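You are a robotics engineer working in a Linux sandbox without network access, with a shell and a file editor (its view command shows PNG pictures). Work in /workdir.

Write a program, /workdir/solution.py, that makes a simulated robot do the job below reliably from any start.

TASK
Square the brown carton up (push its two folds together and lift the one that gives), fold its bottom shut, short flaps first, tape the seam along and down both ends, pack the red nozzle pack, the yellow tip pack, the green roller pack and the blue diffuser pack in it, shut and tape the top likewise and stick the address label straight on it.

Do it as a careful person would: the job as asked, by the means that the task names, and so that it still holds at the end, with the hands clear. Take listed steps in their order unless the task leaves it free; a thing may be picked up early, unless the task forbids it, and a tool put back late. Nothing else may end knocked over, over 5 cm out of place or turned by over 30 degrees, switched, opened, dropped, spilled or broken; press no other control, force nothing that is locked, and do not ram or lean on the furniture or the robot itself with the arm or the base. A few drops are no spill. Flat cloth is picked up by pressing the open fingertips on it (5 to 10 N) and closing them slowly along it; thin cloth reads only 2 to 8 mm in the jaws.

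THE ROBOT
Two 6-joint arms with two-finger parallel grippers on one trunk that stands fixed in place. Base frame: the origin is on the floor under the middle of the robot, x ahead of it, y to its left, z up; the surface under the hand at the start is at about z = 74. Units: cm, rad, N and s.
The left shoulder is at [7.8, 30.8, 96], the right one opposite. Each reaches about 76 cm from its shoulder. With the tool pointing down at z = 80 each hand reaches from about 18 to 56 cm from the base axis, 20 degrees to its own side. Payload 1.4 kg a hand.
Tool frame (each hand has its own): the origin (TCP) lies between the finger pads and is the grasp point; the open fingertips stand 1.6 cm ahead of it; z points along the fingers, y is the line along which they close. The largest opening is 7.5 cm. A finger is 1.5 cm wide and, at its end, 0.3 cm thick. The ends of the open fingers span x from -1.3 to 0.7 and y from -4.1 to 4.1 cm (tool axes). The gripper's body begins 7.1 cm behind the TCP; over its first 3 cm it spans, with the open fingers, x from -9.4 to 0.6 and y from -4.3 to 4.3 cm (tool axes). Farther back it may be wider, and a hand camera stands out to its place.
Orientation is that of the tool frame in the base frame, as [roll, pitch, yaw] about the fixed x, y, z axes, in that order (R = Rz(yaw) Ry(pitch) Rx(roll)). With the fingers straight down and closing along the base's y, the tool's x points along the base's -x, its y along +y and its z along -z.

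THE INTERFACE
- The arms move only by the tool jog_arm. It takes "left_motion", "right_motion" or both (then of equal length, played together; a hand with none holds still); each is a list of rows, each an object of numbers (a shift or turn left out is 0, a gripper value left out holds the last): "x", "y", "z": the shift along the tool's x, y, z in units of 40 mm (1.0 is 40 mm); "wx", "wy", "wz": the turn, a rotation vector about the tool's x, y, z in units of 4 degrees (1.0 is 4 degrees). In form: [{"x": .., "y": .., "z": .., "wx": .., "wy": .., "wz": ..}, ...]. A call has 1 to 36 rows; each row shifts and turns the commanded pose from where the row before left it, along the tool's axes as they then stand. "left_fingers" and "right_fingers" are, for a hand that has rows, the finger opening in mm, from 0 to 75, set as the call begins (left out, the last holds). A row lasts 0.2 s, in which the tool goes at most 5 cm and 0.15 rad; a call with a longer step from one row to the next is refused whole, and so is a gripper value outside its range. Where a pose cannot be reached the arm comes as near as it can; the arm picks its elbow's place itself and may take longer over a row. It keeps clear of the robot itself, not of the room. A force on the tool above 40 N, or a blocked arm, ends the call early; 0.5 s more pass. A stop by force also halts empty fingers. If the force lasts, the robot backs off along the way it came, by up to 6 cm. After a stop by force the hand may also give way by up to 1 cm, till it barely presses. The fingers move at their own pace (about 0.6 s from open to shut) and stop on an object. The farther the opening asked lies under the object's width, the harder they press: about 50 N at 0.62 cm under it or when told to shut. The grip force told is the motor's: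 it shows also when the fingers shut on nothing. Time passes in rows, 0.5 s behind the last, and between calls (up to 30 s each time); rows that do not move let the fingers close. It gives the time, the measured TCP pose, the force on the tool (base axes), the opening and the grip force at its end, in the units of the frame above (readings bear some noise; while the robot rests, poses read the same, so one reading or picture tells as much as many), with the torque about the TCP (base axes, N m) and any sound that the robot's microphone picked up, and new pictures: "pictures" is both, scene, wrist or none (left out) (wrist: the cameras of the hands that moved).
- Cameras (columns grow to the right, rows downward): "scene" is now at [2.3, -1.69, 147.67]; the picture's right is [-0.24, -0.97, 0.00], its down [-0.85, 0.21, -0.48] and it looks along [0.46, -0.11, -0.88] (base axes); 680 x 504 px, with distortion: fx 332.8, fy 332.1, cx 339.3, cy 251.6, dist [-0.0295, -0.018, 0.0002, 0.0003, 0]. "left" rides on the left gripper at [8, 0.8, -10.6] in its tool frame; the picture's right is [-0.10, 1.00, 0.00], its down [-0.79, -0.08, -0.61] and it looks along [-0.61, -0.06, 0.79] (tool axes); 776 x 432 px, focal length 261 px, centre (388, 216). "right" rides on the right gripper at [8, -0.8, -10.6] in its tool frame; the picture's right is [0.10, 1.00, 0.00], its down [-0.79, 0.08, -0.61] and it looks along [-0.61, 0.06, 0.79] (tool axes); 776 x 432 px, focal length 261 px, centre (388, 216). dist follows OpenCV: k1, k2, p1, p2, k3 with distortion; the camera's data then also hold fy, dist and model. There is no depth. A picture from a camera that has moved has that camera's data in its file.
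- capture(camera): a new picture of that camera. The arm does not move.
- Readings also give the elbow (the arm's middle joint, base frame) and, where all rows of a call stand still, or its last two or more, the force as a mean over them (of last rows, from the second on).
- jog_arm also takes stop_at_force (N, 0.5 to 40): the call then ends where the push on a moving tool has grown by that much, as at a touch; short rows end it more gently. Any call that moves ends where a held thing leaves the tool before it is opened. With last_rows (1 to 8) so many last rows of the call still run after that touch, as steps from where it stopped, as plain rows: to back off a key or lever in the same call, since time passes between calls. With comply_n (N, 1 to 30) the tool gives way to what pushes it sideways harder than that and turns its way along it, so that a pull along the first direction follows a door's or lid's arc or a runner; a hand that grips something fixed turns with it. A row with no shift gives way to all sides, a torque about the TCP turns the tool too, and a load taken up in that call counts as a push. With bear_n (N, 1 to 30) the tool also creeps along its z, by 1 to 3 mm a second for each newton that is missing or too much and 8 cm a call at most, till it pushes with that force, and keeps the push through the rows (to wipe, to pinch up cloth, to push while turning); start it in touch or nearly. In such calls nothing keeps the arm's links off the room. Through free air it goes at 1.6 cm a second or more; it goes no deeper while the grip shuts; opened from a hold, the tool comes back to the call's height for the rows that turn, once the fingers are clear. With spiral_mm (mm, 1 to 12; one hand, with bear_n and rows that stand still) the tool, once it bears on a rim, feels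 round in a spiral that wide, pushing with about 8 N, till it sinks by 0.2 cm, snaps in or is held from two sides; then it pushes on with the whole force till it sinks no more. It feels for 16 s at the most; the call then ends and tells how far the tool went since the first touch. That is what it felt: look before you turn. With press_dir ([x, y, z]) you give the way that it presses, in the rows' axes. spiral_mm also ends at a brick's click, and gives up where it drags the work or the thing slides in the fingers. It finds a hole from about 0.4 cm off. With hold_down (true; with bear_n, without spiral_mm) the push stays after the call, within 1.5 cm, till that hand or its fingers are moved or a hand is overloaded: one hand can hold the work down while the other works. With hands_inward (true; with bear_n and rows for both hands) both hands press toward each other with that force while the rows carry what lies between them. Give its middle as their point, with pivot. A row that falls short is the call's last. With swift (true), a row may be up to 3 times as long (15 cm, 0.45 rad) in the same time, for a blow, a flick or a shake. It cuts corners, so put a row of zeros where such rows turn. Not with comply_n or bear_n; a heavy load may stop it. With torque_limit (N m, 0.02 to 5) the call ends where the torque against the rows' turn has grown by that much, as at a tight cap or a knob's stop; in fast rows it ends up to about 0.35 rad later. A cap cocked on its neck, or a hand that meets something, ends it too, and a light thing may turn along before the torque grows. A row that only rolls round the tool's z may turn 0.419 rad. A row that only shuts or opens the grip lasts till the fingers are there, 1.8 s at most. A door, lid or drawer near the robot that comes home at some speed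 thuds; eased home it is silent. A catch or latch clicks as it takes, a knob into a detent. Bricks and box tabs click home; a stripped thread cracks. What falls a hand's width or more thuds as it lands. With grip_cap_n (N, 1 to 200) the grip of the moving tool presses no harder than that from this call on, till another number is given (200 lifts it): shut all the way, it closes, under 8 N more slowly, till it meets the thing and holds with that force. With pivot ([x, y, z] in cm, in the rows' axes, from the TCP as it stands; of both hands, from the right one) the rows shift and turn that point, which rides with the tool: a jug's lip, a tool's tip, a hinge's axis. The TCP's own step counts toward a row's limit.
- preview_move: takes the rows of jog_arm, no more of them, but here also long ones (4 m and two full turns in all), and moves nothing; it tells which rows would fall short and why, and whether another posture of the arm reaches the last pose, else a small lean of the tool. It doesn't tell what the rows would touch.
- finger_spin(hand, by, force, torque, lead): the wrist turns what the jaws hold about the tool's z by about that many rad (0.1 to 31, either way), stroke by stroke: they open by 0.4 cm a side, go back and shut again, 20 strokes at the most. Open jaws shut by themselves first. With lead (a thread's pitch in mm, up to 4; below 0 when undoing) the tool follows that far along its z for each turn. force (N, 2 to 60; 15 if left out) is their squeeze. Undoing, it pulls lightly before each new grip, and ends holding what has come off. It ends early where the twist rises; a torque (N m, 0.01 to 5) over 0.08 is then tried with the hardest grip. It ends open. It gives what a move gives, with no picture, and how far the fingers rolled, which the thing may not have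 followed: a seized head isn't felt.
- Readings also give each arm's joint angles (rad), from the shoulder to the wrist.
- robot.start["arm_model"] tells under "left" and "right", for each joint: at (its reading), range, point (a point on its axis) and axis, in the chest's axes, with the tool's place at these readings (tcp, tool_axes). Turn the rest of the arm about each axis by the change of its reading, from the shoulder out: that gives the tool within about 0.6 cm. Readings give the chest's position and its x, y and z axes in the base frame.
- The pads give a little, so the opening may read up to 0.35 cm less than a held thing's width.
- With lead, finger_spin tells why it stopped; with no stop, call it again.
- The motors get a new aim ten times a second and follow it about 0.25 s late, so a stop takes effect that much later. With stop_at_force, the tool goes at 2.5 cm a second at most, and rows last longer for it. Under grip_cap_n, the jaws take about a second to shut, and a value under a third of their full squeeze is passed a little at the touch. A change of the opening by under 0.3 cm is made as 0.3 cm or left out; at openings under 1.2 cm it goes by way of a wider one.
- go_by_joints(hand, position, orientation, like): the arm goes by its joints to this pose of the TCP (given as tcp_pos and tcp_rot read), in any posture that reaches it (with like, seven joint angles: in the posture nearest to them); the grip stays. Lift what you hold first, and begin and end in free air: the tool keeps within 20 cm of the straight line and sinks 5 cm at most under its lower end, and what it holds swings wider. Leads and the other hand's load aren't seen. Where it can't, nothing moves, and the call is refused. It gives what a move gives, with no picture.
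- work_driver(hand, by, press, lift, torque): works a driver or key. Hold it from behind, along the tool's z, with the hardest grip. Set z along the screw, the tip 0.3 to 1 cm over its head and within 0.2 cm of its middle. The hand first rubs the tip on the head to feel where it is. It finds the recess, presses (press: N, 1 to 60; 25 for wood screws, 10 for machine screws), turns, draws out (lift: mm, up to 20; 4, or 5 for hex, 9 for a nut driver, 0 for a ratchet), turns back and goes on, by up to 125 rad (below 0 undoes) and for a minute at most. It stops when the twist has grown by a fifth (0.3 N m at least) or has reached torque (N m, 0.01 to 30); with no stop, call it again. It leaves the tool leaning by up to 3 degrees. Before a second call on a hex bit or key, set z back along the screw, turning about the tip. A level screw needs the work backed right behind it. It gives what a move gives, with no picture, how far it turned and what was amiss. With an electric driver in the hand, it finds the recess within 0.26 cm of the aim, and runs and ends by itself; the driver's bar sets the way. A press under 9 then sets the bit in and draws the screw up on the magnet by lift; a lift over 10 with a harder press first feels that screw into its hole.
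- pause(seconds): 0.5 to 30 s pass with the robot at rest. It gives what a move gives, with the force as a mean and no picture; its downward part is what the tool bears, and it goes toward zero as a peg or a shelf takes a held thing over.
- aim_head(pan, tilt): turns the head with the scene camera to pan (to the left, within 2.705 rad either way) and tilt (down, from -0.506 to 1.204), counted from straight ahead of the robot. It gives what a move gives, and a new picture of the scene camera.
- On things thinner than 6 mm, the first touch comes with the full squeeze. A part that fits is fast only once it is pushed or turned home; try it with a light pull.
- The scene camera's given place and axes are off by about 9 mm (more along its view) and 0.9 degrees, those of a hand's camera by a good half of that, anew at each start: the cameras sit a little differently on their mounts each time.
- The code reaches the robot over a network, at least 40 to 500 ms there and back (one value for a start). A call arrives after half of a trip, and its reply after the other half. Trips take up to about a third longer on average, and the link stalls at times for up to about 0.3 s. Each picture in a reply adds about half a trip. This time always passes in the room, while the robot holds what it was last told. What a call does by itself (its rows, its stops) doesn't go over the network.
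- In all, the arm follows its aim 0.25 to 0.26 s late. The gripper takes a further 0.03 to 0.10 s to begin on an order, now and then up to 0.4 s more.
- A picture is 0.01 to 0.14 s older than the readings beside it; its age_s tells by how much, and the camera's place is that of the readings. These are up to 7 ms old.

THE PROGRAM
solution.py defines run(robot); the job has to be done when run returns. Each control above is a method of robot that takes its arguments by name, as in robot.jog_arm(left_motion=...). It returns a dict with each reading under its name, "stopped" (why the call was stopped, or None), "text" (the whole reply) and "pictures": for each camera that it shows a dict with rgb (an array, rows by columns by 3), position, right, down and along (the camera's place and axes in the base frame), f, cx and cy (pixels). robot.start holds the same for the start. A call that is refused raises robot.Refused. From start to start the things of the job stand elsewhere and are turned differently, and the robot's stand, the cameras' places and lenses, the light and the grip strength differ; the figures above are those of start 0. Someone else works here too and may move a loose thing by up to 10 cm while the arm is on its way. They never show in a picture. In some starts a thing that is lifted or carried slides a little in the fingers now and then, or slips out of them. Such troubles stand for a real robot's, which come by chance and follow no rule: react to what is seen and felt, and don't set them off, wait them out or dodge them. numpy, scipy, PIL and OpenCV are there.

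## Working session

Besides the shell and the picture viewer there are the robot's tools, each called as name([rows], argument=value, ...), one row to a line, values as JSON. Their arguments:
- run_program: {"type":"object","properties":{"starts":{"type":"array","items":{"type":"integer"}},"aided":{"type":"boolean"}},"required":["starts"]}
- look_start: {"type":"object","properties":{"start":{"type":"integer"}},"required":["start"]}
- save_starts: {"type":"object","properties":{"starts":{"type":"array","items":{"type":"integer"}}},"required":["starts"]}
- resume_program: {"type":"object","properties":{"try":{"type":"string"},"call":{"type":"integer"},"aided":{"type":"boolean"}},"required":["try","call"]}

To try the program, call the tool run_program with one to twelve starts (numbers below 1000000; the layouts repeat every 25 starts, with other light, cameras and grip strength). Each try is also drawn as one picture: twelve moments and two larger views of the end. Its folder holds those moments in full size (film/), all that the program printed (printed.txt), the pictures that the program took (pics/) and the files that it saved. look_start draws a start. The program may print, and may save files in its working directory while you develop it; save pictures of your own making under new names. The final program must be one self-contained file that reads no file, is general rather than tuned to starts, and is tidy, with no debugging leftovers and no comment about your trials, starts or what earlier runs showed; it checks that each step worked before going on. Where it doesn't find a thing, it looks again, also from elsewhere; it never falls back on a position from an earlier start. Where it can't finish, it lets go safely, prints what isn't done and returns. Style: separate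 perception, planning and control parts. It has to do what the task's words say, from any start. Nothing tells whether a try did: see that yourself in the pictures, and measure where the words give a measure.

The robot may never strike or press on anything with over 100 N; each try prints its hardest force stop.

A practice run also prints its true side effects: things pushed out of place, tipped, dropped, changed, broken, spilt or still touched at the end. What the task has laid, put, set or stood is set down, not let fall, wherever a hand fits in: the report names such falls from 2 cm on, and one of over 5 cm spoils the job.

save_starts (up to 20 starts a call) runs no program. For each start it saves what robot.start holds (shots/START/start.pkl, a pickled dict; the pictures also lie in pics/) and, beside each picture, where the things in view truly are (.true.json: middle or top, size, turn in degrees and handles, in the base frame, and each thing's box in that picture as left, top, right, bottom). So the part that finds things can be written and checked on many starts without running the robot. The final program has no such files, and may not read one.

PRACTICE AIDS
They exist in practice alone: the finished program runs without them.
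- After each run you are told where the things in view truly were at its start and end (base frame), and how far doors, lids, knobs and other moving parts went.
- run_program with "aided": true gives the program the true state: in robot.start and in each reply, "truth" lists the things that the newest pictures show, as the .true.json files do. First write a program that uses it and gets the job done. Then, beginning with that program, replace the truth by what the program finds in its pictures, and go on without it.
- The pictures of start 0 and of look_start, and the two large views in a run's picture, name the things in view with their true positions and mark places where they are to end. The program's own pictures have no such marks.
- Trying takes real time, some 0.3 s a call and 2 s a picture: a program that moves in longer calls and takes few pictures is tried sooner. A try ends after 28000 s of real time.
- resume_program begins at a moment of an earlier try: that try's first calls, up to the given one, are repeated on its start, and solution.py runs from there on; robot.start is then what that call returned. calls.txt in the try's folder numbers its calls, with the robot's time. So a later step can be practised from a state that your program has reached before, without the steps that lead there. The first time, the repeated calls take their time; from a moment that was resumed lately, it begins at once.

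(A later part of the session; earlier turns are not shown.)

```bash
cd /workdir && sed -n 420,847p src/e_job.py
```

```text
        try:
            angles = self.see_carton(form, shifted(self.station, -AHEAD * behind))
            expect(top_face(self.eyes.scene(), bench.solid()) == face and min(angles, default=0) > -22.0, "the box has not rolled")
        except Trouble:
            bench.form, bench.carton = before
            raise

    def roll_squeezed(self, grip, ahead, *outcome):
        """Rolls the box between two fingertips that hold it at grip (x, z), onto the face that lies that far ahead of them."""
        bench = self.bench

        def plan():
            start = Pose(spot(bench.carton, grip[0], 0, grip[1]), bench.carton.R)
            return plan_roll(start, self.station, ahead, bench.solid(), bench.blocks("carton"))

        self.squeeze = FIRM_SQUEEZE
        self.roll_box(plan, lambda way: self.squeeze_along(*way, easing=(0.7, 0.45, 0.2)), *outcome)

    def stand_bottom_up(self):
        bench = self.bench
        self.square_up()
        self.roll_box(lambda: plan_standing_up(bench.carton, self.station, bench.blocks("carton")), self.carry_tube, standing_form(BOTTOM_UP), "open")

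    def lay_over(self):
        self.roll_squeezed((0.0, ROLLING_GRIP), HALF_WIDTH, LYING, "plain", ROLLING_GRIP - BOTTOM_UP / 2)

    def stand_upright(self):
        self.roll_squeezed((ROLLING_GRIP - BOTTOM_UP / 2, HALF_WIDTH), BOTTOM_UP - ROLLING_GRIP, standing_form(UPRIGHT), "open")

    # --- The flaps ---

    def shift_for_taping(self, top, distance, angle, least):
        """Brings the box near to its taping place, till it is at least so fit to be taped."""
        def rating(box):
            return taping_fitness(box, top, self.bench.fixtures(), self.bench.table)

        if top not in self.taping_places or rating(self.taping_places[top]) <= 0:
            place = plan_taping_place(self.station, top, self.bench.fixtures(), self.bench.table)
            self.taping_places[top] = expect(place, "there is no room to tape in")
        self.shift_box(self.taping_places[top], distance, angle, lambda box: rating(box) > least)

    def fold(self, top):
        self.attempt(self.fold_short_flaps, top)
        self.unfolded = list(LONG_FLAPS)
        self.attempt(self.fold_long_flaps, top)

    def fold_short_flaps(self, top):
        """Tucks both short flaps in at once; one that stays behind is folded on its own."""
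        folded = [False, False]
        for turn in range(4):
            self.true_up() if top == BOTTOM_UP and not any(folded) else self.shift_box(self.station, 4.0, 12.0)
            if turn or top == UPRIGHT:
                self.spread_long_flaps(top)
            if any(folded):
                self.fold_flap(top, *SHORT_FLAPS[::-1 if folded[0] else 1])
            felt = self.tuck_short_flaps(top)
            self.park()
            self.see_carton(standing_form(top, len(SHORT_FLAPS)))
            view = self.eyes.scene()
            folded = [angle > TUCKED_ENOUGH and flap_lightness(view, self.bench.carton, top, flap) > -0.5 - 0.15 * turn
                      for angle, flap in zip(felt, SHORT_FLAPS)]
            if all(folded):
                return
        raise Trouble("the short flaps do not stay down")

    def spread_long_flaps(self, top):
        """Bends the long flaps a little outward, since one that leans inward catches the short flaps."""
        ways = expect(plan_spreading(self.bench.carton, top, self.bench.blocks("carton")), "the long flaps cannot be spread")
        self.approach({side: way[0] for side, way in ways.items()})
        self.arms.move({side: way[1:] for side, way in ways.items()})
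        self.arms.pause(3.0)
        self.arms.move({side: way[-3::-1] for side, way in ways.items()}, step=1.6)

    def tuck_short_flaps(self, top):
        """Leads a fingertip along the arc of each short flap, a little ahead of the angle that is felt and the harder the more
        the flap lags, and holds it there till the crease has set. Returns the angles that were reached."""
        arms, box = self.arms, self.bench.carton

        def hands(angles, efforts=0.0, back=0.0):
            return {flap.side: tucking_pose(box, top, flap, angle, effort, back) for flap, angle, effort in zip(SHORT_FLAPS, np.broadcast_to(angles, 2), np.broadcast_to(efforts, 2))}

        def felt():
            return np.array([flap_angle(box, top, flap, arms.point(flap.side)) for flap in SHORT_FLAPS])

        self.approach(hands(0, back=FLAP_STAND_OFF))
        angles, efforts, along = np.full(2, 15.0), np.ones(2), box.R @ LEFT
        arms.move(together([hands(0, back=3.0), hands(0, 0.6), hands(angles, efforts)]), step=0.9)
        box = shifted(box, along * np.mean([(arms.point(side) - spot(pose, *TIP)) @ along for side, pose in hands(angles).items()]))
        deep_moves = 0
        for _ in range(16):
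            efforts = np.clip(efforts * np.where(felt() < angles - 11.0, 1.25, 0.8), 1.0, np.where(felt() > TUCKED_ENOUGH, 1.3, 3.1))
            angles = np.minimum(np.clip(felt(), 8.0, felt().min() + 20.0) + 21.0, TUCKED)
            arms.move(hands(angles, efforts), step=0.8)
            deep_moves += felt().min() > TUCKED_ENOUGH
            if deep_moves == 3:
                arms.pause(15.0)
                break
        reached = felt()
        away = [hands(np.minimum(reached, angle)) for angle in np.arange(TUCKED - 18.0, 25.0, -20.0)]
        arms.move(together(away + [hands(np.minimum(reached, 15.0), back=FLAP_STAND_OFF)]), step=1.6, turn=5.0)
        return reached

    def fold_long_flaps(self, top):
        """Folds the long flaps in turn. The far one can be seen well, and is folded again if it springs back far."""
        for least in (48.0, 45.0, 40.0, 30.0, 30.0, 30.0):
            if self.unfolded:
                far = len(self.unfolded) == len(LONG_FLAPS)
                self.shift_for_taping(top, 3.5, 11.0, -np.inf)
                felt = self.fold_flap(top, *LONG_FLAPS[::1 if far else -1])
                seen = self.see_carton(standing_form(top, len(FLAPS) - 1))[len(SHORT_FLAPS)]
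                if (seen > least if far else felt):
                    self.unfolded.pop(0)
        expect(not self.unfolded, "a long flap does not stay down")
        self.bench.form = standing_form(top, len(FLAPS))

    def fold_flap(self, top, flap, opposite):
        """Folds one flap flat, pushing the harder the more the fingertip lags, while the other hand braces the box.
        Returns whether the fingertip was felt to end on the flat flap."""
        arms, push, slid = self.arms, 0.0, 0.0
        hands = functools.partial(single_fold, self.bench.carton, top, flap, opposite)
        self.approach(hands(SINGLE_FOLD[0]), {each.side: each.opening for each in (flap, opposite)})
        arms.move(together([hands(step) for step in SINGLE_FOLD[1:3]]), step=0.9)
        for step in SINGLE_FOLD[3:]:
            for _ in range(4):
                arms.move(hands(step, push, slid), step=0.9)
                (inside, above), (braced, _) = (from_hinge(self.bench.carton, top, each, arms.point(each.side)) for each in (flap, opposite))
                slid = float(np.clip(-0.5 - braced, -2.5, 2.5))
                lag = step[0] + slid - inside
                push = float(np.clip(push + 1.3 * lag / flap.force, -0.7, 1.0))
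                if lag < 1.1:
                    break
            push *= 0.7
        folded = 3.0 < inside - slid < 6.7 and -1.5 < above < 3.0
        if folded:
            arms.pause(6.0)
        arms.move(together([hands((*step[:3], 0.0, 0.0), 0.0, slid) for step in SINGLE_FOLD[-2::-1]]), step=1.6, turn=5.0, fingers=dict.fromkeys(SIDES, 0.0))
        return folded

    # --- The tape ---

    def see_gun(self):
        found = self.eyes.find({"gun": lambda view: find_gun(view, self.bench.table)})
        self.bench.gun = on_table(*expect(found, "the tape gun is not found")["gun"])

    def reach_for_gun(self, over, opening):
        """Brings the open right hand over the gun, and makes sure that the gun has stayed where it was."""
        bench = self.bench
        self.arms.travel({"left": PARKED["left"], "right": over}, bench.blocks())
        self.arms.settle({"right": over}, {"right": opening})
        view = self.eyes.scene()
        fit = fit_outline(view, view.evidence("gun"), gun_shape, [(*bench.gun.p[:2], yaw_of(bench.gun.R))], (0.5, 0.5, 3.0))
        expect(fit.misfit < 0.25 and alike(on_table(*fit.values), bench.gun, 2.0, 15.0), "the tape gun has moved")

    def tow_gun(self, frames, tow):
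        arms = self.arms
        self.reach_for_gun(towing_pose(frames[0], tow, HOVER), 6.0)
        arms.move({"right": arms.lagging("right", towing_pose(frames[0], tow))}, step=1.2)
        arms.grip("right", 0.0)
        held = abs(arms.opening("right") - 2.6) < 0.8
        if held:
            arms.move({"right": [towing_pose(frame, tow) for frame in frames]}, step=1.0)
            arms.settle({"right": towing_pose(frames[-1], tow)}, tolerance=0.5)
            self.bench.gun = frames[-1]
        arms.move({"right": arms.pose("right")})
        arms.grip("right", 5.0)
        arms.move({"right": shifted(arms.aim["right"], UP * HOVER)}, step=1.6)
        expect(held, "the gun's handle is not in the jaws")
        self.park()
        self.see_gun()

    def take_gun(self):
        arms, bench = self.arms, self.bench
        for _ in range(3):
            if gun_fitness(bench.gun, bench.blocks("gun")) < 0.02:
                self.tow_gun(*expect(plan_tow_ready(bench.gun, bench.blocks("gun"), bench.table), "the tape gun is out of reach"))
        self.reach_for_gun(gun_grasp_pose(bench.gun, 7.0), 6.0)
        arms.move({"right": arms.lagging("right", gun_grasp_pose(bench.gun))}, step=1.4)
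        arms.grip("right", 0.0)
        if abs(arms.opening("right") - 2.6) > 0.6:
            arms.grip("right", 6.0)
            arms.move({"right": gun_grasp_pose(bench.gun, 7.0)}, step=1.5)
            raise Trouble("the gun's handle is not in the jaws")
        self.gun_rest, bench.gun, arms.load["right"] = bench.gun, None, GUN_IN_HAND
        arms.move({"right": carrying(gun_grasp_pose(self.gun_rest, 8.0))}, step=1.3)

    def put_gun(self):
        arms = self.arms
        high, low, down = (carrying(gun_grasp_pose(self.gun_rest, height)) for height in (8.0, 2.5, 0.0))
        arms.travel({"right": high}, self.bench.blocks())
        arms.move({"right": low}, step=1.5)
        arms.move({"right": [down, gun_grasp_pose(self.gun_rest, -0.3)]}, step=0.5)
        self.bench.gun, self.gun_rest = self.gun_rest, None
        arms.let_go("right", 6.0)
        arms.move({"right": shifted(arms.aim["right"], UP * 7.0)}, step=2.0)

    def lift_left_hand(self):
        self.arms.move({"left": [self.arms.pose("left"), shifted(self.arms.pose("left"), vec(0, 2.0, 4.5))]}, step=1.3)

    def see_shut_box(self, top):
        """The box with its flaps down, as a view and a frame; the frame stays as it was if the box is not clearly seen."""
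        view, bench = self.eyes.scene(), self.bench
        fit = find_carton(view, bench.table, shut_form(top), bench.carton)
        if trusted(fit) and alike(on_table(*fit.values), bench.carton, 5.0, 15.0):
            bench.carton = on_table(*fit.values)
        return view, bench.carton

    def tape(self, top):
        arms, bench = self.arms, self.bench
        self.fold_long_flaps(top)
        self.shift_for_taping(top, 3.5, 8.0, 0.04)
        self.take_gun()
        self.see_carton()
        roller = Roller(arms, bench.carton)
        along, height, lean = LINING_UP
        arms.travel({"right": taping_pose(roller.box, (0, along, top + height), lean, force=(0, 0))}, bench.blocks())
        roller.go(along, top + height, lean, learn=(0.7, 0.7, 0.7))
        fit = find_roller(self.eyes.scene(), roller.gun())
        expect(fit.seen > 0.5 and norm(fit.values[:2]) < 4.0, "the gun does not sit right in the hand")
        roller.correct(roller.box.R.T @ vec(*fit.values[:2], 0))
        self.unfolded = list(LONG_FLAPS)
        self.hold_flaps(top)
        roller.box = self.see_shut_box(top)[1]
        self.tape_first_end(roller, top)
        self.unfolded = []
        self.tape_seam(roller, top)
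        unbroken = self.tape_second_end(roller, top)
        self.lift_left_hand()
        self.park("left")
        self.put_gun()
        self.park()
        seam, end = taped_share(*self.see_shut_box(top), top)
        self.unfolded = list(LONG_FLAPS) if seam < 0.4 else []
        expect(unbroken and seam > 0.8 and end >= 3.0, "the tape does not cover the seam and the ends")
        bench.form = shut_form(top)

    def hold_flaps(self, top):
        """Presses both long flaps down with the open left hand, once its camera has brought it over the gap between them."""
        arms, box, hinge = self.arms, self.bench.carton, top + FLAPS[-1].rise
        self.approach({"left": straddle_pose(box, hinge + 9.0)}, {"left": FULL_OPENING})
        gap = find_flap_gap(self.eyes.hand("left"), box, hinge)
        if gap.seen > 1.15:
            expect(gap.values[1] < 6.3, "a long flap has sprung back too far")
            box = shifted(box, box.R @ AHEAD * gap.values[0])
        arms.move({"left": [arms.lagging("left", straddle_pose(box, hinge + height)) for height in (7.5, 4.5)]})
        for height, force in ((3.0, 6.0), (1.5, 13.0), (0.3, 18.0)):
            arms.move({"left": straddle_pose(box, hinge + height, force)}, step=0.8)
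        expect(-1.5 < arms.point("left")[2] - TABLE - hinge < 2.8, "the long flaps are not held down")
        arms.grip("left", 4.0)

    def tape_first_end(self, roller, top):
        """Sets the tape on the far end and rolls it up to the edge; where it is not heard to unwind, the roller is set anew."""
        start = top - TAPE_DOWN[top] + 0.6
        for aside in (0.0, 1.2, -2.4):
            roller.correct(AHEAD * aside)
            for _ in range(2):
                roller.go(-WALL - 2.0, start, -10, learn=(0.7, 0.6, 0.6))
            self.arms.heard = ""
            for _ in range(2):
                roller.go(-WALL, start, -10, (6.0, 0.0))
                roller.correct(LEFT * (-WALL - roller.place()[1]))
            for height in np.linspace(start, top - 0.5, 4)[1:]:
                roller.go(-WALL, height, -10, (6.0, 0.0))
            roller.go(-WALL - 1.0, top - 0.5, -10)
            if "rip" in self.arms.heard:
                break
        expect("rip" in self.arms.heard, "the tape does not stick to the far end")
        self.arms.heard = ""

    def tape_seam(self, roller, top):
        arms, bench = self.arms, self.bench
        blocks = bench.blocks("carton") + [box_block(roller.box, top)]
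        level = top + ROLLER_RADIUS

        def roll(*steps):
            for along, lean in steps:
                roller.go(along, level, lean, (0.0, -6.0), learn=(0.6, 0.4, 0.0))
                roller.correct(UP * 0.7 * (level - roller.place()[2]))

        for along in (-10.6, -9.8, -9.0):
            roller.go(roller.place()[1], level + 1.7, -10, learn=(0.6, 0.0, 0.6))
            for _ in range(2):
                roller.go(along, level + 1.7, -10, learn=(0.6, 0.6, 0.6))
            roller.go(along, level, -10, (0.0, -6.0))
            if roller.place()[2] > top + 0.2:
                break
        roll((-9.3, -9), (-7.8, -7), (-6.0, -4), (-4.0, 0))
        self.lift_left_hand()
        arms.travel({"left": Pose(vec(42.0, 38.0, 98.0), pointing(55, -70))}, bench.blocks())
        for steps in (((-2.0, 7),), ((0.0, 15), (1.8, 24)), ((4.0, 35), (6.0, 44), (7.5, 52))):
            fit = find_roller_end(self.eyes.scene(), roller.box, roller.place())
            if fit.seen > 0.35 and abs(fit.values[1]) < 1.5:
                roller.correct(fit.values * (0.8, 0.6, 0.0))
            roll(*steps)
        hold = functools.partial(hold_down_pose, roller.box, top, *plan_hold_down(roller.box, top, roller.roller, bench.fixtures()))
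        arms.travel({"left": shifted(hold(), UP * 3.0)}, blocks, keep=2.0)
        for _ in range(3):
            with contextlib.suppress(Trouble):
                for share in (0.4, 0.7, 1.0):
                    arms.move({"left": hold(share * HOLD_DOWN_FORCE)})
                break
        for along in (8.8, 10.0):
            roller.go(along, level, 52, (0.0, -6.0), learn=(0.6, 0.4, 0.0))

    def tape_second_end(self, roller, top):
        """Rolls the tape down the near end and tips the gun till its blade cuts. Returns whether the strip was whole till then."""
        start, end = top - 1.4, top - TAPE_DOWN[top]
        for along, height in ((10.6, top + 2.2), (WALL + 1.5, top + 2.0), (WALL + 1.5, start)):
            roller.go(along, height, 52, learn=(0.6, 0.3, 0.6))
        for _ in range(3):
            roller.go(WALL + 1.2, start, 52, learn=(0.6, 0.3, 0.6))
            roller.go(WALL, start, 52, (-5.0, 0.0))
            before, roller.box = roller.box, self.see_shut_box(top)[1]
            if abs((spot(before, 0, WALL, 0) - roller.box.p) @ roller.box.R @ AHEAD) < 0.7:
                break
        roller.correct(LEFT * np.clip(WALL - roller.place()[1], -2.0, 2.0))
        unbroken = "snap" not in self.arms.heard
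        for height in np.linspace(start, end, 4)[1:]:
            roller.go(WALL, height, 52, (-5.0, 0.0), learn=(0.6, 0.0, 0.4))
        self.arms.heard = ""
        for lean in (42, 34, 27, 20, 14):
            roller.go(WALL, end, lean, (-4.5, 0.0))
            if "snap" in self.arms.heard:
                break
        roller.go(WALL + 3.5, end + 0.6, lean)
        return unbroken

    def return_gun(self):
        bench = self.bench
        for _ in range(3):
            if alike(bench.gun, self.gun_home, 2.0, 12.0):
                return
            frames, tow = expect(plan_tow_home(bench.gun, self.gun_home, bench.blocks("gun"), bench.table), "the gun cannot be put back")
            if alike(bench.gun, frames[-1], 1.2, 5.0):
                break
            self.tow_gun(frames, tow)
        expect(alike(bench.gun, self.gun_home, 4.5, 27.0), "the gun is not back in its place")

    # --- Packing and labelling ---

    def pack(self, name):
        """Puts a pack in its slot. For one that has slipped and is not on the table, the hand's camera looks into the box."""
        arms, bench = self.arms, self.bench
        self.lay_packs_flat()
        self.shift_box(self.station, 2.5, 8.0)
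        if name in bench.packs:
            self.take_pack("left", name, expect(plan_pick(name, bench.packs[name], bench.blocks(name)), f"the {name} pack cannot be taken"))
            self.lower_pack(packing_way(bench.carton, SLOTS[name]))
        else:
            arms.travel({"left": peering_pose(bench.carton)}, bench.blocks(), keep=1.5)
            expect(shows_inside(self.eyes.hand("left"), name, bench.carton), f"the {name} pack is not seen in the box")
        bench.loose.remove(name)

    def lower_pack(self, way):
        arms = self.arms
        arms.travel({"left": way[0]}, self.bench.blocks(), keep=1.5)
        arms.settle({"left": way[0]})
        try:
            arms.move({"left": way[1:-1]}, step=1.3, turn=4.0)
            arms.move({"left": arms.lagging("left", shifted(way[-1], -UP * 0.4))}, step=0.8)
            expect(arms.opening("left") > 2.0, "the pack has slipped")
            expect(arms.pose("left").p[2] < way[-1].p[2] + 4.0, "the pack does not go down into the box")
            self.held = None
            arms.let_go("left", arms.opening("left") + 0.9)
        finally:
            arms.move({"left": [pose for pose in way[-2:0:-1] if pose.p[2] > arms.pose("left").p[2]] + way[:1]}, step=1.7, turn=5.0)

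    def stick_label(self):
        arms, bench = self.arms, self.bench
        for _ in range(3):
            place, pinch = expect(plan_label(bench.label, bench.carton, bench.fixtures("label"), bench.table), "the label cannot be reached")
            if place is bench.carton:
                break
            self.shift_box(place)
        label, box = bench.label, bench.carton
        arms.travel({"right": PARKED["right"], "left": label_pose(label, pinch, -2.5)}, bench.blocks(), keep=2.0)
        arms.settle({"left": label_pose(label, pinch, -2.5)}, {"left": 3.0})
        fit = find_label(self.eyes.scene(), bench.table)
        expect(not trusted(fit) or alike(on_table(*fit.values), label, 1.5, 10.0), "the label has moved")
        arms.move({"left": arms.lagging("left", label_pose(label, pinch, LABEL_OVERLAP))}, step=0.8)
        arms.settle({"left": label_pose(label, pinch, LABEL_OVERLAP)})
        arms.grip("left", 0.0)
        arms.move({"left": [label_pose(label, pinch, LABEL_OVERLAP - back, up) for back, up in ((1.6, 1.0), (4.6, 2.5), (7.0, 4.0), (7.8, 7.0))]}, step=0.8)
        arms.travel({"left": laying_pose(box, pinch, 0.0, 7.0)}, bench.blocks("carton") + [box_block(box, UPRIGHT + 4.0)], keep=2.0, shut=False)
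        for back, height in ((-0.6, 5.0), (-0.3, 3.0), (0.0, 1.2)):
            arms.move({"left": arms.lagging("left", laying_pose(box, pinch, back, height))}, step=0.8)
        dab = plan_dab(box, bench.fixtures())
        arms.travel({"right": dab(0, -3.0, 3.0)}, bench.blocks(), keep=2.0)
        arms.move({"right": dab(0, -3.0, 0.0, 6.0)}, step=0.8)
        arms.move({"left": laying_pose(box, pinch, 0.0, 1.4)}, fingers={"left": 1.5}, wait=3)
        arms.move({"left": [laying_pose(box, pinch, 2.4, 1.6), laying_pose(box, pinch, 7.0, 3.0)]}, step=0.8)
        self.park("left")
        for across, along in ((0, 0.5), (-2.2, 4.0), (2.2, 4.0), (2.2, -4.0), (-2.2, -4.0)):
            arms.move({"right": [shifted(arms.pose("right"), UP * 1.5), dab(across, along, 1.5), dab(across, along, 0.0, 5.0)]}, step=1.0)
        arms.move({"right": shifted(arms.pose("right"), UP * 4.0)}, step=1.5)
        self.park()
        self.see_carton()
        fit = find_stuck_label(self.eyes.scene(), bench.carton)
        expect(trusted(fit) and abs(wrap(fit.values[2] - yaw_of(bench.carton.R), 90)) < 8.0, "the label is not seen straight on the box")

    def steps(self):
        """The job's steps in their order: what each is called, and what it does."""
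        attempt = self.attempt
        return [("finding the things", self.look_round),
                ("squaring the carton up", lambda: attempt(self.square_up, tries=6)),
                ("standing it bottom up", lambda: attempt(self.stand_bottom_up)),
                ("folding its bottom shut", lambda: self.fold(BOTTOM_UP)),
                ("taping its bottom", lambda: attempt(self.tape, BOTTOM_UP)),
                ("laying it over", lambda: attempt(self.lay_over)),
                ("standing it upright", lambda: attempt(self.stand_upright)),
                *[(f"packing the {name} pack", functools.partial(attempt, self.pack, name)) for name in PACKS],
                ("folding its top shut", lambda: self.fold(UPRIGHT)),
                ("taping its top", lambda: attempt(self.tape, UPRIGHT)),
                ("putting the tape gun back", lambda: attempt(self.return_gun)),
                ("sticking the label on", lambda: attempt(self.stick_label, tries=2))]


def run(robot):
    job = Job(robot)
    steps = job.steps()
    for number, (_, step) in enumerate(steps):
        try:
            step()
        except Exception as trouble:
            print(f"Stopped because {trouble}. Not done: {', '.join(name for name, _ in steps[number:])}.")
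                job.free_hands()
            return
    print("The carton is packed, taped and labelled.")
```

```bash
cd /workdir && sed -n 222,546p src/b_perception.py
```

```text
    close = np.abs(misses(values)) < 2.5
    return Fit(values, 1.0 - close.sum() / max(len(close), 1), close.sum() / (len(shots) * len(rim[0])))


def find_table(view):
    """The table's top as a block, as far as it matters."""
    _, strength, light = view.tones
    bare = view.from_above((strength < 0.13) & (np.abs(light + 0.05) < 0.27), TABLE) > 0.5
    bare = cv2.morphologyEx((bare & (TOP_VIEW[..., 0] > 18.5) & (TOP_VIEW[..., 0] < 72)).astype(np.uint8), cv2.MORPH_OPEN, np.ones((7, 7)))
    count, names = cv2.connectedComponents(bare)
    before_robot = np.bincount(names[(TOP_VIEW[..., 0] > 40) & (np.abs(TOP_VIEW[..., 1] + 20) < 42)], minlength=count)
    (x, y), (depth, length), yaw = cv2.minAreaRect(TOP_VIEW[(names > 0) & (before_robot[names] > 250)].astype(np.float32))
    depth, length = (depth, length) if abs(wrap(yaw, 180)) < 45 else (length, depth)
    return block_on(on_table(x, y, wrap(yaw, 90)), (depth + 20.0, length, 0.0), x=10.0)


def find_leaflet(view, table):
    """A block over the leaflet that stands at the back of the table, or None."""
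    _, strength, light = view.tones
    paper = view.from_above((strength > 0.07) & (strength < 0.25) & (light > 0.05), TABLE) > 0.5
    local = np.abs((TOP_VIEW - table.centre[:2]) @ table.R[:2, :2])
    paper &= (local[..., 1] < table.half[1]) & (TOP_VIEW[..., 0] > 55) & (TOP_VIEW[..., 0] < 90)
    paper = cv2.morphologyEx(cv2.morphologyEx(paper.astype(np.uint8), cv2.MORPH_CLOSE, np.ones((15, 15))), cv2.MORPH_OPEN, np.ones((7, 7)))
    count, names, stats, _ = cv2.connectedComponentsWithStats(paper)
    wide = [k for k in range(1, count) if stats[k, cv2.CC_STAT_WIDTH] > 100]
    if not wide:
        return None
    sheet = names == max(wide, key=lambda k: stats[k, cv2.CC_STAT_AREA])
    columns = np.flatnonzero(sheet.any(axis=0))
    front = TOP_VIEW[sheet.argmax(axis=0)[columns], columns]
    lines = [(yaw, front @ rot_z(yaw)[:2, :2]) for yaw in range(-30, 31)]
    yaw, foot = max(((yaw, local[np.abs(local[:, 0] - depth) < 0.5]) for yaw, local in lines for depth in local[::8, 0]), key=lambda line: len(line[1]))
    x, y, _ = rot_z(yaw) @ vec(foot[:, 0].min(), (foot[:, 1].min() + foot[:, 1].max()) / 2, 0)
    return block_on(on_table(x, y, yaw), (20.0, max(np.ptp(foot[:, 1]), 42.0), 27.0), x=10.0)


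def cylinder(middle, radius, half):
    around = np.radians(np.arange(0, 360, 20))
    return middle + np.vstack([np.column_stack([radius * np.cos(around), radius * np.sin(around), 0 * around + z]) for z in (-half, half)])


def flat_shape(values):
    return [corners(flat_block(on_table(*values)))]


def tube_shape(values):
    """The carton lying as a tube; the fourth value is the angle at which its short walls stand."""
    frame, lean = on_table(*values[:3]), values[3]
    section = [(y + up * 15.0 * cos(180 - lean), up * (0.7 + 15.0 * sin(lean))) for y in (-HALF_LENGTH, HALF_LENGTH) for up in (0, 1)]
    return [np.array([spot(frame, x, y, z) for x in (-HALF_TUBE, HALF_TUBE) for y, z in section])]


def lying_shape(values):
    return [corners(block_on(on_table(*values), (BOTTOM_UP, 2 * HALF_LENGTH, 2 * HALF_WIDTH)))]


def standing_shape(top):
    """The carton with its upper flaps shutting at top; after its place come these flaps' angles."""
    def shape(values):
        frame = on_table(*values[:3])
        parts = [corners(box_block(frame, top - 0.3 * (len(values) > 3)))]
        for flap, angle in zip(FLAPS, np.minimum(values[3:], 90)):
            root = flap.out * flap.half + UP * (top + flap.rise)
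            edge = root + FLAP * (UP * cos(angle) - flap.out * sin(angle))
            parts.append(np.array([spot(frame, *(point + np.cross(UP, flap.out) * end)) for point in (root, edge) for end in (-flap.reach, flap.reach)]))
        return parts
    return shape


def pack_shape(size):
    return lambda values: [corners(block_on(on_table(*values), size))]


def label_shape(values):
    frame = on_table(*values)
    return [np.array([spot(frame, x * LABEL_LENGTH / 2, y * LABEL_WIDTH / 2, FEEDER_HEIGHT) for x in (-1, 1) for y in (-1, 1)])]


def gun_shape(values):
    frame = on_table(*values)
    parts = cylinder(GUN_ROLL, ROLL_RADIUS, TAPE_WIDTH / 2), corners(GUN_HANDLE)
    return [spot(frame, 0, 0, GUN_HEIGHT) + part @ frame.R.T for part in parts]


def search(view, evidence, shape, middles, yaws, more=(), more_steps=()):
    """The best fit of a shape whose first part is seen at one of the middles, in any of the yaws."""
    fits = []
    for middle in middles:
        guesses = []
        for yaw in yaws:
            centre = shape((0.0, 0.0, yaw, *more))[0].mean(axis=0)
            guesses.append((*(view.at_height(view.project(middle), centre[2]) - centre)[:2], yaw, *more))
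        fits.append(fit_outline(view, evidence, shape, guesses, (1.0, 1.0, 5.0, *more_steps)))
    return min(fits, key=lambda fit: fit.misfit, default=Fit(None, 1.0, 0.0))


def card_middles(view, table):
    card = cv2.morphologyEx((view.coloured("card") > 0.5).astype(np.uint8), cv2.MORPH_CLOSE, np.ones((5, 5)))
    return [p for p in view.patches(card, TABLE + 5.0, 250, 2500) if within(table, p, -5.0)][:2]


def find_flat_carton(view, table):
    """The flat carton; the slots between its flaps tell its two ends apart."""
    fit = search(view, view.evidence("card"), flat_shape, card_middles(view, table), range(0, 180, 10))
    if fit.values is None:
        return fit
    frame = on_table(*fit.values)

    def slot(y):
        lines = np.array([[spot(frame, x * end, y + d, 1.0) for x in np.arange(6.0, 12.0, 0.5) for end in (-1, 1)] for d in np.arange(-1, 1.1, 0.2)])
        return view.sample(view.tones[2], lines).mean(axis=1).min()

    if slot(FLAT_MIDDLE - 3.5) < slot(FLAT_MIDDLE + 3.5):
        return fit._replace(values=vec(*spot(frame, 0, 2 * FLAT_MIDDLE, 0)[:2], wrap(fit.values[2] + 180)))
    return fit._replace(values=vec(*fit.values[:2], wrap(fit.values[2])))


def filled_in(mask):
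    """A mask with each of its patches made convex."""
    filled = np.zeros(mask.shape, np.uint8)
    for contour in cv2.findContours(mask.astype(np.uint8), cv2.RETR_EXTERNAL, cv2.CHAIN_APPROX_SIMPLE)[0]:
        cv2.fillConvexPoly(filled, cv2.convexHull(contour), 1)
    return filled


def pack_evidence(view, name):
    """A pack's colour and the white print that borders on it, as evidence and as a mask."""
    colour, white = view.coloured(name) > 0.5, view.coloured("white") > 0.5
    _, prints, stats, _ = cv2.connectedComponentsWithStats(white.astype(np.uint8))
    beside = np.unique(prints[white & (cv2.dilate(colour.astype(np.uint8), np.ones((5, 5))) > 0)])
    white = np.isin(prints, beside[stats[beside, cv2.CC_STAT_AREA] < 2 * colour.sum()])
    filled = filled_in(cv2.morphologyEx((colour | white).astype(np.uint8), cv2.MORPH_CLOSE, np.ones((3, 3))))
    return np.maximum(view.evidence(name), 2.0 * (white | cv2.erode(filled, np.ones((3, 3)))) - 1).astype(np.float32), filled


def find_pack(view, name, table, taken=(), fallen=False):
    """A pack on the table, outside the blocks that other things take; the fit's values are a Pack. One that has fallen may
    stand on a side, and then fits less well, since its print is in the shade."""
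    evidence, filled = pack_evidence(view, name)
    middles = [p for p in view.patches(filled, TABLE + 2.0, 8, 140) if within(table, p) and clearance(np.r_[p, 0][None], taken) > 0]
    length, width, height = flat = PACKS[name]
    sizes = (flat, (length, height, width), (width, height, length)) if fallen else (flat,)
    fits = {size: search(view, evidence, pack_shape(size), middles[:3], range(0, 180, 12)) for size in sizes}
    size = min(fits, key=lambda size: fits[size].misfit + 0.05 * (size != flat))
    values, misfit, seen = fits[size]
    return Fit(Pack(*on_table(*values), size), misfit / (1 if size == flat else 3), seen) if middles else fits[size]


def shows_inside(view, name, box):
    """Whether a pack shows on the floor of the open box."""
    return any(within(box_block(box, 0), p, -1.0) for p in view.patches(pack_evidence(view, name)[1], TABLE + 3.0, 5, 140))


def find_gun(view, table):
    middles = [p for p in view.patches(filled_in(view.coloured("tape") > 0.5), TABLE + GUN_HEIGHT, 60, 250) if within(table, p)]
    return search(view, view.evidence("gun"), gun_shape, middles[:3], range(-180, 180, 8))


def label_evidence(view):
    bright = cv2.morphologyEx(np.clip((view.tones[2] + 0.4) / 0.6, 0, 1), cv2.MORPH_CLOSE, np.ones((5, 5)))
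    return 2 * bright.astype(np.float32) - 1


def find_label(view, table):
    """The label: a white patch with the dark feeder around it."""
    white = cv2.morphologyEx((view.coloured("white") > 0.5).astype(np.uint8), cv2.MORPH_CLOSE, np.ones((5, 5)))
    middles = [p for p in view.patches(white, TABLE + FEEDER_HEIGHT, 50, 130) if within(table, p)]
    return search(view, label_evidence(view), label_shape, middles[:4], range(-80, 81, 10))


# A state of the carton: its shape, the expected further values of that shape, the block that it takes at a frame, and a
# height at which its ends are firm enough to be squeezed.
Form = namedtuple("Form", "shape more solid firm others standing", defaults=[8.8, (), False])
FLAT = Form(flat_shape, (), flat_block)
LYING = Form(lying_shape, (), lambda frame: block_on(frame, (BOTTOM_UP, 2 * HALF_LENGTH, 2 * HALF_WIDTH)))


def tube_form(lean):
    over = -SHORT_WALL * cos(lean)
    size = 2 * HALF_TUBE, 2 * HALF_LENGTH + abs(over), 0.7 + SHORT_WALL * sin(lean)
    return Form(tube_shape, (lean,), lambda frame: block_on(frame, size, y=over / 2), others=((45.0,), (65.0,), (90.0,)))


def standing_form(top, folded=0):
    """The standing box with so many of its upper flaps folded."""
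    rests = np.array([flap.rest for flap in FLAPS])
    angles, stages = rests * (np.arange(4) < folded), np.vstack([np.tri(5, 4, -1), (0, 1, 0, 0), (1, 1, 0, 1)])
    return Form(standing_shape(top), tuple(angles), lambda frame: box_block(frame, top + FLAP * cos(min(angles))), 0.8 * top - 2.1, tuple(rests * stages), True)


def shut_form(top):
    return Form(standing_shape(top), (), lambda frame: box_block(frame, top), 0.8 * top - 2.1, (), True)


def trusted(fit):
    return fit.misfit < 0.14 and fit.seen > 0.45


def find_carton(view, table, form, near):
    """The carton in a form, where it is expected or else anywhere."""
    card = cv2.morphologyEx((view.coloured("card") > 0.5).astype(np.uint8), cv2.MORPH_CLOSE, np.ones((3, 3)))
    holes = np.zeros(card.shape, np.uint8)
    cv2.drawContours(holes, cv2.findContours(card, cv2.RETR_EXTERNAL, cv2.CHAIN_APPROX_SIMPLE)[0], -1, 1, -1)
    evidence = np.maximum(view.evidence("card"), 2.0 * cv2.erode(holes, np.ones((3, 3))) - 1).astype(np.float32)
    evidence[cv2.dilate(view.coloured("tape").astype(np.float32), np.ones((3, 3))) > 0.9] = 0.0
    steps, yaw = (10.0,) * len(form.more), yaw_of(near.R)

    def fitted(place, *choices):
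        return fit_outline(view, evidence, form.shape, [(*place, *more) for more in choices], (1.0, 1.0, 4.0, *steps))

    fit = fitted((*near.p[:2], yaw), form.more, *form.others)
    if form is FLAT:
        return fit if trusted(fit) else find_flat_carton(view, table)
    if not trusted(fit) or fit.misfit > 0.025:
        anywhere = search(view, evidence, form.shape, card_middles(view, table), yaw + np.arange(-80, 90, 10), form.more, steps)
        fit = anywhere if not trusted(fit) or trusted(anywhere) and anywhere.misfit < 0.6 * fit.misfit else fit
    return fitted(fit.values[:3], *form.others) if form.others and trusted(fit) else fit


def find_pack_below(view, name, near):
    """A pack as a hand's camera sees it, between the dark fingers. A flat view tells distances poorly, so in one a small
    shift along the line of sight does not count."""
    evidence, _ = pack_evidence(view, name)
    evidence = np.where(view.tones[2] < -1.0, np.maximum(evidence, 0), evidence)
    guesses = [(near.p[0] + x, near.p[1] + y, yaw_of(near.R)) for x in (-1.5, 0, 1.5) for y in (-1.5, 0, 1.5)]
    fit = fit_outline(view, evidence, pack_shape(near.size), guesses, (0.7, 0.7, 5.0), 2.0)
    sight = near.p + UP * near.size[2] / 2 - view.position
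    away, doubt = unit(sight[:2]), np.interp(-sight[2] / norm(sight[:2]), (0.6, 1.0), (2.5, 0.0))
    return fit._replace(values=fit.values - np.r_[away * np.clip((fit.values[:2] - near.p[:2]) @ away, -doubt, doubt), 0.0])


def find_roller(view, gun):
    """The gun in the hand, near a pose; the first two values tell how far its roller is off along x and y."""
    strip = np.vstack([cylinder(GUN_ROLLER, ROLLER_RADIUS, TAPE_WIDTH / 2), [(7.5, -2.2, z) for z in (-2.4, 2.4)]])
    parts = strip, cylinder(GUN_ROLL, ROLL_RADIUS, TAPE_WIDTH / 2), corners(GUN_HANDLE)

    def shape(values):
        turned = rot_x(values[2]) @ rot_y(values[3]) @ gun.R
        return [spot(gun, *GUN_ROLLER) + vec(*values[:2], 0) + (part - GUN_ROLLER) @ turned.T for part in parts]

    guesses = [(x, y, 0, 0) for x in (-2, 0, 2) for y in (-2, 0, 2)]
    return fit_outline(view, view.evidence("gun"), shape, guesses, (0.8, 0.8, 3.0, 3.0), 1.5)


def find_roller_end(view, box, place):
    """The roller on the box's top, near a place in the box's frame, by its black end; the values tell how far it is off."""
    disc = cylinder(np.zeros(3), 0.7, 0.0)[:18:2] @ rot_y(90).T
    offsets = np.array([(x, y, 0.0) for x in np.arange(-2.5, 2.55, 0.1) for y in np.arange(-1.6, 1.7, 0.2)])
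    on, *beyond = (view.sample(view.tones[2], box.p + (place + offsets[:, None] + disc - AHEAD * out) @ box.R.T).mean(axis=1)
                   for out in (2.7, 3.8, 4.4, 5.0))
    contrast = np.min(beyond, axis=0) - on - 0.05 * np.linalg.norm(offsets, axis=1)
    return Fit(offsets[contrast.argmax()], 0.0, contrast.max())


def flap_lightness(view, box, top, flap):
    """How light it is where a folded short flap should lie; where that stands up, the box's dim inside shows instead."""
    points = np.array([[spot(box, x, flap.out[1] * y, top + flap.rise) for x in np.arange(0.0, 6.1, 0.5)] for y in np.arange(5.0, 10.1, 0.5)])
    return float(np.percentile(view.sample(view.tones[2], points), 10))


def find_flap_gap(view, box, hinge):
    """The dark gap between the long flaps that have sprung back, from a hand above it; the values are its middle and width."""
    across = np.arange(-7.0, 7.01, 0.1)
    points = box.p + np.array([[(x, y, hinge + 4.6) for x in across] for y in np.arange(2.0, 9.6, 0.25)]) @ box.R.T
    light = np.sort(view.sample(np.log(view.rgb[..., 0] + 10.0), points), axis=0)[:15].mean(axis=0)
    rise = np.convolve(light, np.r_[np.ones(6), 0, -np.ones(6)] / 6, "same")
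    first, last = max(((a, b) for a in range(10, 115) for b in range(a + 15, min(a + 80, 131))), key=lambda edges: rise[edges[1]] - rise[edges[0]])
    return Fit(vec((across[first] + across[last]) / 2, across[last] - across[first]), 0.0, min(rise[last], -rise[first]))


def top_face(view, solid):
    """What the top of a box shows: its "open" inside, a "taped" seam or "plain" card."""
    _, strength, light = view.tones
    lines = np.array([[solid.centre + solid.R @ (solid.half * (x, y, 1)) for y in np.linspace(-0.7, 0.7, 15)] for x in np.linspace(-0.7, 0.7, 15)])
    if np.median(view.sample(light, lines)) < -0.25:
        return "open"
    strips = np.median(view.sample(strength, lines), axis=1)
    return "taped" if np.sort(strips[3:-3])[-3] > 1.3 * np.median(strips) else "plain"


def taped_share(view, box, top):
    """How much of the seam shows tape on both of its sides, and how far (up to 4 cm) the tape runs down the end that faces the robot."""
    hue, strength, _ = view.tones
    redness = strength * np.cos(np.radians(hue))

    def redder(points, beside):
        return view.sample(redness, np.array(points)) > 1.18 * np.median(view.sample(redness, np.array(beside)))

    along = np.arange(-10.5, 10.6, 0.5)
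    seam = redder([[spot(box, x, y, top) for y in along] for x in (-0.8, 0.8)], [[spot(box, x, y, top) for y in along] for x in (-6, 6)])
    down = np.arange(0.5, 4.1, 0.5)
    end = redder([[spot(box, 0, HALF_LENGTH, top - z) for z in down]], [[spot(box, x, HALF_LENGTH, top - z) for z in down] for x in (-5.5, 5.5)])
    return seam.all(axis=0).mean(), 0.5 * end.sum()


def find_stuck_label(view, box):
    """The label on the box's top; the values are its place and yaw."""
    def shape(values):
        return [label_shape(values)[0] + UP * (UPRIGHT - FEEDER_HEIGHT)]

    white = cv2.morphologyEx(view.coloured("white"), cv2.MORPH_CLOSE, np.ones((5, 5)))
    guesses = [(*spot(box, x, y, 0)[:2], yaw_of(box.R) - 90 + turn) for x in (-2, 0, 2) for y in (-3, 0, 3) for turn in (-20, 0, 20)]
    return fit_outline(view, (2 * white - 1).astype(np.float32), shape, guesses, (0.7, 0.7, 4.0), 2.0)


class Bench:
    """Where the things were last seen. Packs that are not yet in the box are loose; those on the table have a place."""

    def __init__(self):
        self.table = self.label = self.gun = self.carton = None
        self.form, self.leaflet, self.packs, self.loose = FLAT, [], {}, list(PACKS)

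    def solid(self):
        return self.form.solid(self.carton)

    def fixtures(self, *without):
        return [*self.leaflet, feeder_block(self.label)] + [label_block(self.label)] * ("label" not in without)

    def blocks(self, *without):
        """The blocks that all things take, but for those named."""
        if self.carton is None:
            return [block((60.0, 0.0, TABLE + 5.0), 0.0, (80.0, 180.0, 10.0))]
        things = {"carton": [self.solid()], "gun": gun_blocks(self.gun) if self.gun else [],
                  **{name: [pack_block(pack)] for name, pack in self.packs.items()}}
        return self.fixtures() + [part for name, parts in things.items() if name not in without for part in parts]
```

```bash
cd /workdir && grep -n "def within" -A6 src/*.py; sed -n 1,133p src/b_perception.py; cat dev/lib.py | head -80
```

```text
src/a_geometry.py:206:def within_reach(side, pose):
src/a_geometry.py-207-    """The pose itself, or the one that the arm comes to with its joints held just within their limits."""
src/a_geometry.py-208-    q, margin = solve_joints(side, pose)
src/a_geometry.py-209-    if margin > 0.01 and q[2] > STRAIGHTEST:
src/a_geometry.py-210-        return pose
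src/a_geometry.py-211-    q[1] -= max(STRAIGHTEST - q[2], 0) / 2
src/a_geometry.py-212-    q[3] -= max(STRAIGHTEST - q[2], 0) / 2
--
src/a_geometry.py:290:def within(table, points, margin=0.0):
src/a_geometry.py-291-    return edge_distance(table, points) > margin
src/a_geometry.py-292-
src/a_geometry.py-293-
src/a_geometry.py-294-def alike(a, b, distance, angle):
src/a_geometry.py-295-    return norm(a.p - b.p) < distance and angle_between(a.R, b.R) < angle
src/a_geometry.py-296-


# =====================================================================================================================
# Perception: colours as compared with the bare table, and known shapes fitted to their outlines.
# =====================================================================================================================

Fit = namedtuple("Fit", "values misfit seen")

# For each colour: the range of its hue and the strength from which a pixel counts as of that colour.
COLOURS = {"card": (-76, -36, 0.21), "red": (-30, 15, 0.4), "yellow": (-100, -71, 0.35), "green": (-170, -120, 0.3),
           "blue": (100, 155, 0.28), "gun": (-72, 15, 0.36), "tape": (-72, -40, 0.6)}
TOP_VIEW = np.stack(np.meshgrid(np.arange(15.0, 100.0, 0.2), np.arange(-90.0, 70.0, 0.2), indexing="ij"), axis=-1)


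class View:
    """A picture with the camera that took it. Balls that cover the robot mark where things may be hidden."""

    def __init__(self, picture, mount=np.zeros(6), hiding=()):
        axes = Rotation.from_matrix(np.column_stack([picture["right"], picture["down"], picture["along"]])).as_matrix()
        self.rgb = np.asarray(picture["rgb"])
        self.position = np.array(picture["position"], float) + axes @ mount[:3]
        self.R = axes @ turned_by(mount[3:])
        self.K = np.array([[picture["f"], 0, picture["cx"]], [0, picture.get("fy", picture["f"]), picture["cy"]], [0, 0, 1.0]])
        self.distortion = np.array(picture.get("dist", np.zeros(5)), float)
        self.hidden = np.zeros(self.rgb.shape[:2], np.uint8)
        for ball in hiding:
            depth = (ball[:3] - self.position) @ self.R[:, 2]
            if depth > 3.0:
                radius = self.K[0, 0] * (ball[3] + 1.5) * norm(ball[:3] - self.position) / depth ** 2
                cv2.circle(self.hidden, tuple(np.clip(self.project(ball[:3]), -9999, 9999).astype(int).tolist()), int(radius), 1, -1)

    def project(self, points):
        local = (np.asarray(points, float) - self.position) @ self.R
        x, y = (local[..., k] / np.maximum(local[..., 2], 0.1) for k in (0, 1))
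        k1, k2, p1, p2, k3 = self.distortion
        r2 = np.minimum(x * x + y * y, 2.5)
        gain = 1 + r2 * (k1 + r2 * (k2 + r2 * k3))
        bent = np.stack([x * gain + 2 * p1 * x * y + p2 * (r2 + 2 * x * x), y * gain + 2 * p2 * x * y + p1 * (r2 + 2 * y * y)], -1)
        return bent * np.diag(self.K)[:2] + self.K[:2, 2]

    def rays(self, pixels):
        pixels = np.asarray(pixels, float)
        flat = cv2.undistortPoints(pixels.reshape(-1, 1, 2), self.K, self.distortion).reshape(-1, 2)
        return (np.column_stack([flat, np.ones(len(flat))]) @ self.R.T).reshape(pixels.shape[:-1] + (3,))

    def at_height(self, pixels, z):
        rays = self.rays(pixels)
        return self.position + rays * ((z - self.position[2]) / np.minimum(rays[..., 2], -1e-3))[..., None]

    def sample(self, image, points):
        """An image's values where these points are seen; zero outside the picture."""
        pixels = self.project(points).astype(np.float32).reshape(-1, points.shape[-2], 2)
        values = cv2.remap(image.astype(np.float32), pixels[..., 0], pixels[..., 1], cv2.INTER_LINEAR)
        return values.reshape(points.shape[:-1] + image.shape[2:])

    def from_above(self, image, z):
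        return self.sample(image, np.dstack([TOP_VIEW, np.full(TOP_VIEW.shape[:2], z)]))

    def tones(self):
        """Hue, strength of colour and lightness of every pixel, as compared with the bare table."""
        logs = np.log(cv2.GaussianBlur(self.rgb.astype(np.float32), (0, 0), 0.6) + 4.0)
        rows, columns = np.mgrid[0:logs.shape[0]:6, 0:logs.shape[1]:6]
        x, y, _ = self.at_height(np.dstack([columns, rows]), TABLE).transpose(2, 0, 1)
        near = logs[rows, columns]
        grey = np.ptp(near, axis=2) < 0.3
        table = near[grey & (x > 35) & (x < 78) & (y > -55) & (y < 45)]
        table = table if len(table) > 100 else near[grey]
        table = table[table[:, 1] > np.percentile(table[:, 1], 75) - 0.45]
        red, green, blue = (logs - np.median(table, axis=0)).transpose(2, 0, 1)
        return np.degrees(np.arctan2(blue - green, red - green)), np.hypot(blue - green, red - green), green

    def coloured(self, colour):
        """How surely (0 to 1) each pixel is of a colour."""
        hue, strength, light = self.tones
        if colour == "white":
            return np.clip((light - 0.1) / 0.2, 0, 1) * (strength < 0.35)
        low, high, least = COLOURS[colour]
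        return np.clip((strength / least - 0.6) / 0.8, 0, 1) * ((hue > low) & (hue < high) & (light > -1.8))

    def evidence(self, *colours):
        """For each pixel: up to 1 where it has one of the colours, down to -1 where it shows something else."""
        evidence = 2 * np.max([self.coloured(colour) for colour in colours], axis=0) - 1
        return np.where(self.hidden, np.maximum(evidence, 0), evidence).astype(np.float32)

    def patches(self, mask, z, least, most):
        """Middles of the patches of a mask that cover between least and most square cm at a height, largest first."""
        count, names, stats, middles = cv2.connectedComponentsWithStats(mask.astype(np.uint8))
        found = []
        for k in range(1, count):
            p, right, below = self.at_height(middles[k] + vec(0, 0, 1, 0, 0, 1).reshape(3, 2), z)
            area = stats[k, cv2.CC_STAT_AREA] * norm(np.cross(right - p, below - p))
            if least < area < most:
                found.append((area, p))
        return [p for _, p in sorted(found, key=lambda patch: -patch[0])]


def fit_outline(view, evidence, shape, guesses, steps, margin=4.0):
    """Fits the values of a shape (values -> convex sets of points) so that its outline holds most of the evidence."""
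    steps = np.asarray(steps, float)
    points = np.vstack([part for guess in guesses for part in shape(guess)])
    pixels = view.project(points)
    border = margin * view.K[0, 0] / norm(points.mean(axis=0) - view.position)
    low = np.maximum(pixels.min(axis=0) - border, 0).astype(int)
    high = np.minimum(pixels.max(axis=0) + border, evidence.shape[::-1]).astype(int)
    if (high - low).min() < 8:
        return Fit(np.array(guesses[0], float), 1.0, 0.0)
    zoom = 360.0 / (high - low).max()
    field = cv2.resize(evidence[low[1]:high[1], low[0]:high[0]], None, fx=zoom, fy=zoom, interpolation=cv2.INTER_LINEAR)

    def outline(values):
        mask = np.zeros(field.shape, np.uint8)
        for part in shape(values):
            hull = cv2.convexHull(((view.project(part) - low + 0.5) * zoom - 0.5).astype(np.float32))
            cv2.fillConvexPoly(mask, np.round(np.clip(hull, -9999, 9999) * 16).astype(np.int32), 1, cv2.LINE_8, 4)
        return mask

    def held(values):
        return cv2.sumElems(cv2.copyTo(field, outline(values)))[0]

    first = np.array(max(guesses, key=held), float)
    size = max(outline(first).sum(), 1)
    best = np.zeros(len(steps))
    for reach in (1.0, -0.5, 0.25):
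        simplex = best + np.vstack([0 * best, reach * np.eye(len(steps))])
        best = optimize.minimize(lambda u: 2e-4 * u @ u - held(first + u * steps) / size, best, method="Nelder-Mead",
                                 options={"initial_simplex": simplex, "xatol": 0.03, "fatol": 1e-3, "maxfev": 70 * len(steps)}).x
    mask = outline(first + best * steps)
    inside, around = field[mask > 0], field[(cv2.distanceTransform(1 - mask, cv2.DIST_L2, 3) < 0.5 * zoom * border) & (mask == 0)]
    size = max(len(inside), 1)
    return Fit(first + best * steps, ((inside < -0.5).sum() + (around > 0.5).sum()) / size, (inside > 0.5).sum() / size)


import sys,json,pickle,glob,os,time
sys.path.insert(0,'/workdir')
from tools_mont import montage
for f in ('a_geometry','b_perception','c_planning','c_poses'): exec(open(f'/workdir/src/{f}.py').read())
np.set_printoptions(precision=2,suppress=True,linewidth=170)
def pic(path):
    d=json.load(open(path[:-4]+'.json')); d['rgb']=cv2.imread(path)[:,:,::-1].copy(); return d
def truth(s):
    d={}
    for c in ['scene','right','left']:
        for t in json.load(open(f'/workdir/shots/{s}/pics/000_{c}.true.json'))['things']: d[t['name']]=t
    return d
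def overlay(v,parts,k=3,pad=25,im=None):
    im=cv2.resize(v.rgb[:,:,::-1].copy(),None,fx=k,fy=k,interpolation=cv2.INTER_CUBIC)
    for p in parts:
        h=cv2.convexHull(((v.project(p)+.5)*k-.5).astype(np.float32)); cv2.polylines(im,[np.round(h*8).astype(np.int32)],True,(255,255,0),1,cv2.LINE_AA,3)
    P=v.project(np.vstack(parts)); a=np.maximum(P.min(0)-pad,0).astype(int)*k; b=(P.max(0)+pad).astype(int)*k
    return im[a[1]:b[1],a[0]:b[0]]
def load_state(run,key):
    def full(x):
        if not isinstance(x, tuple): return x
        if x[0] == "@form": return globals()[x[1][0]](*x[1][1]) if len(x[1]) > 1 else globals()[x[1][0]]
        if x[0] == "@nt": return globals()[x[1]](*[full(v) for v in x[2]])
        if x[0] == "@np": return np.array(x[1], float).reshape(x[2])
        if x[0] == "@dict": return {k: full(v) for k, v in x[1].items()}
        return {"@list": list, "@tuple": tuple}[x[0]](full(v) for v in x[1])
    st=full(pickle.load(open(f'/workdir/runs/{run}/states.pkl','rb'))[key][2]); b=Bench(); vars(b).update(st['bench']); ARM_ERROR.update(st['job'].get('errors',{})); return b,st['job']

def P(x,s): return as_true(s,Pose(vec(*x[s+'_tcp_pos']),Rotation.from_euler('xyz',x[s+'_tcp_rot']).as_matrix()))
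def load_log(run):
    load_state(run,1); return pickle.load(open(f'/workdir/runs/{run}/log.pkl','rb'))
```

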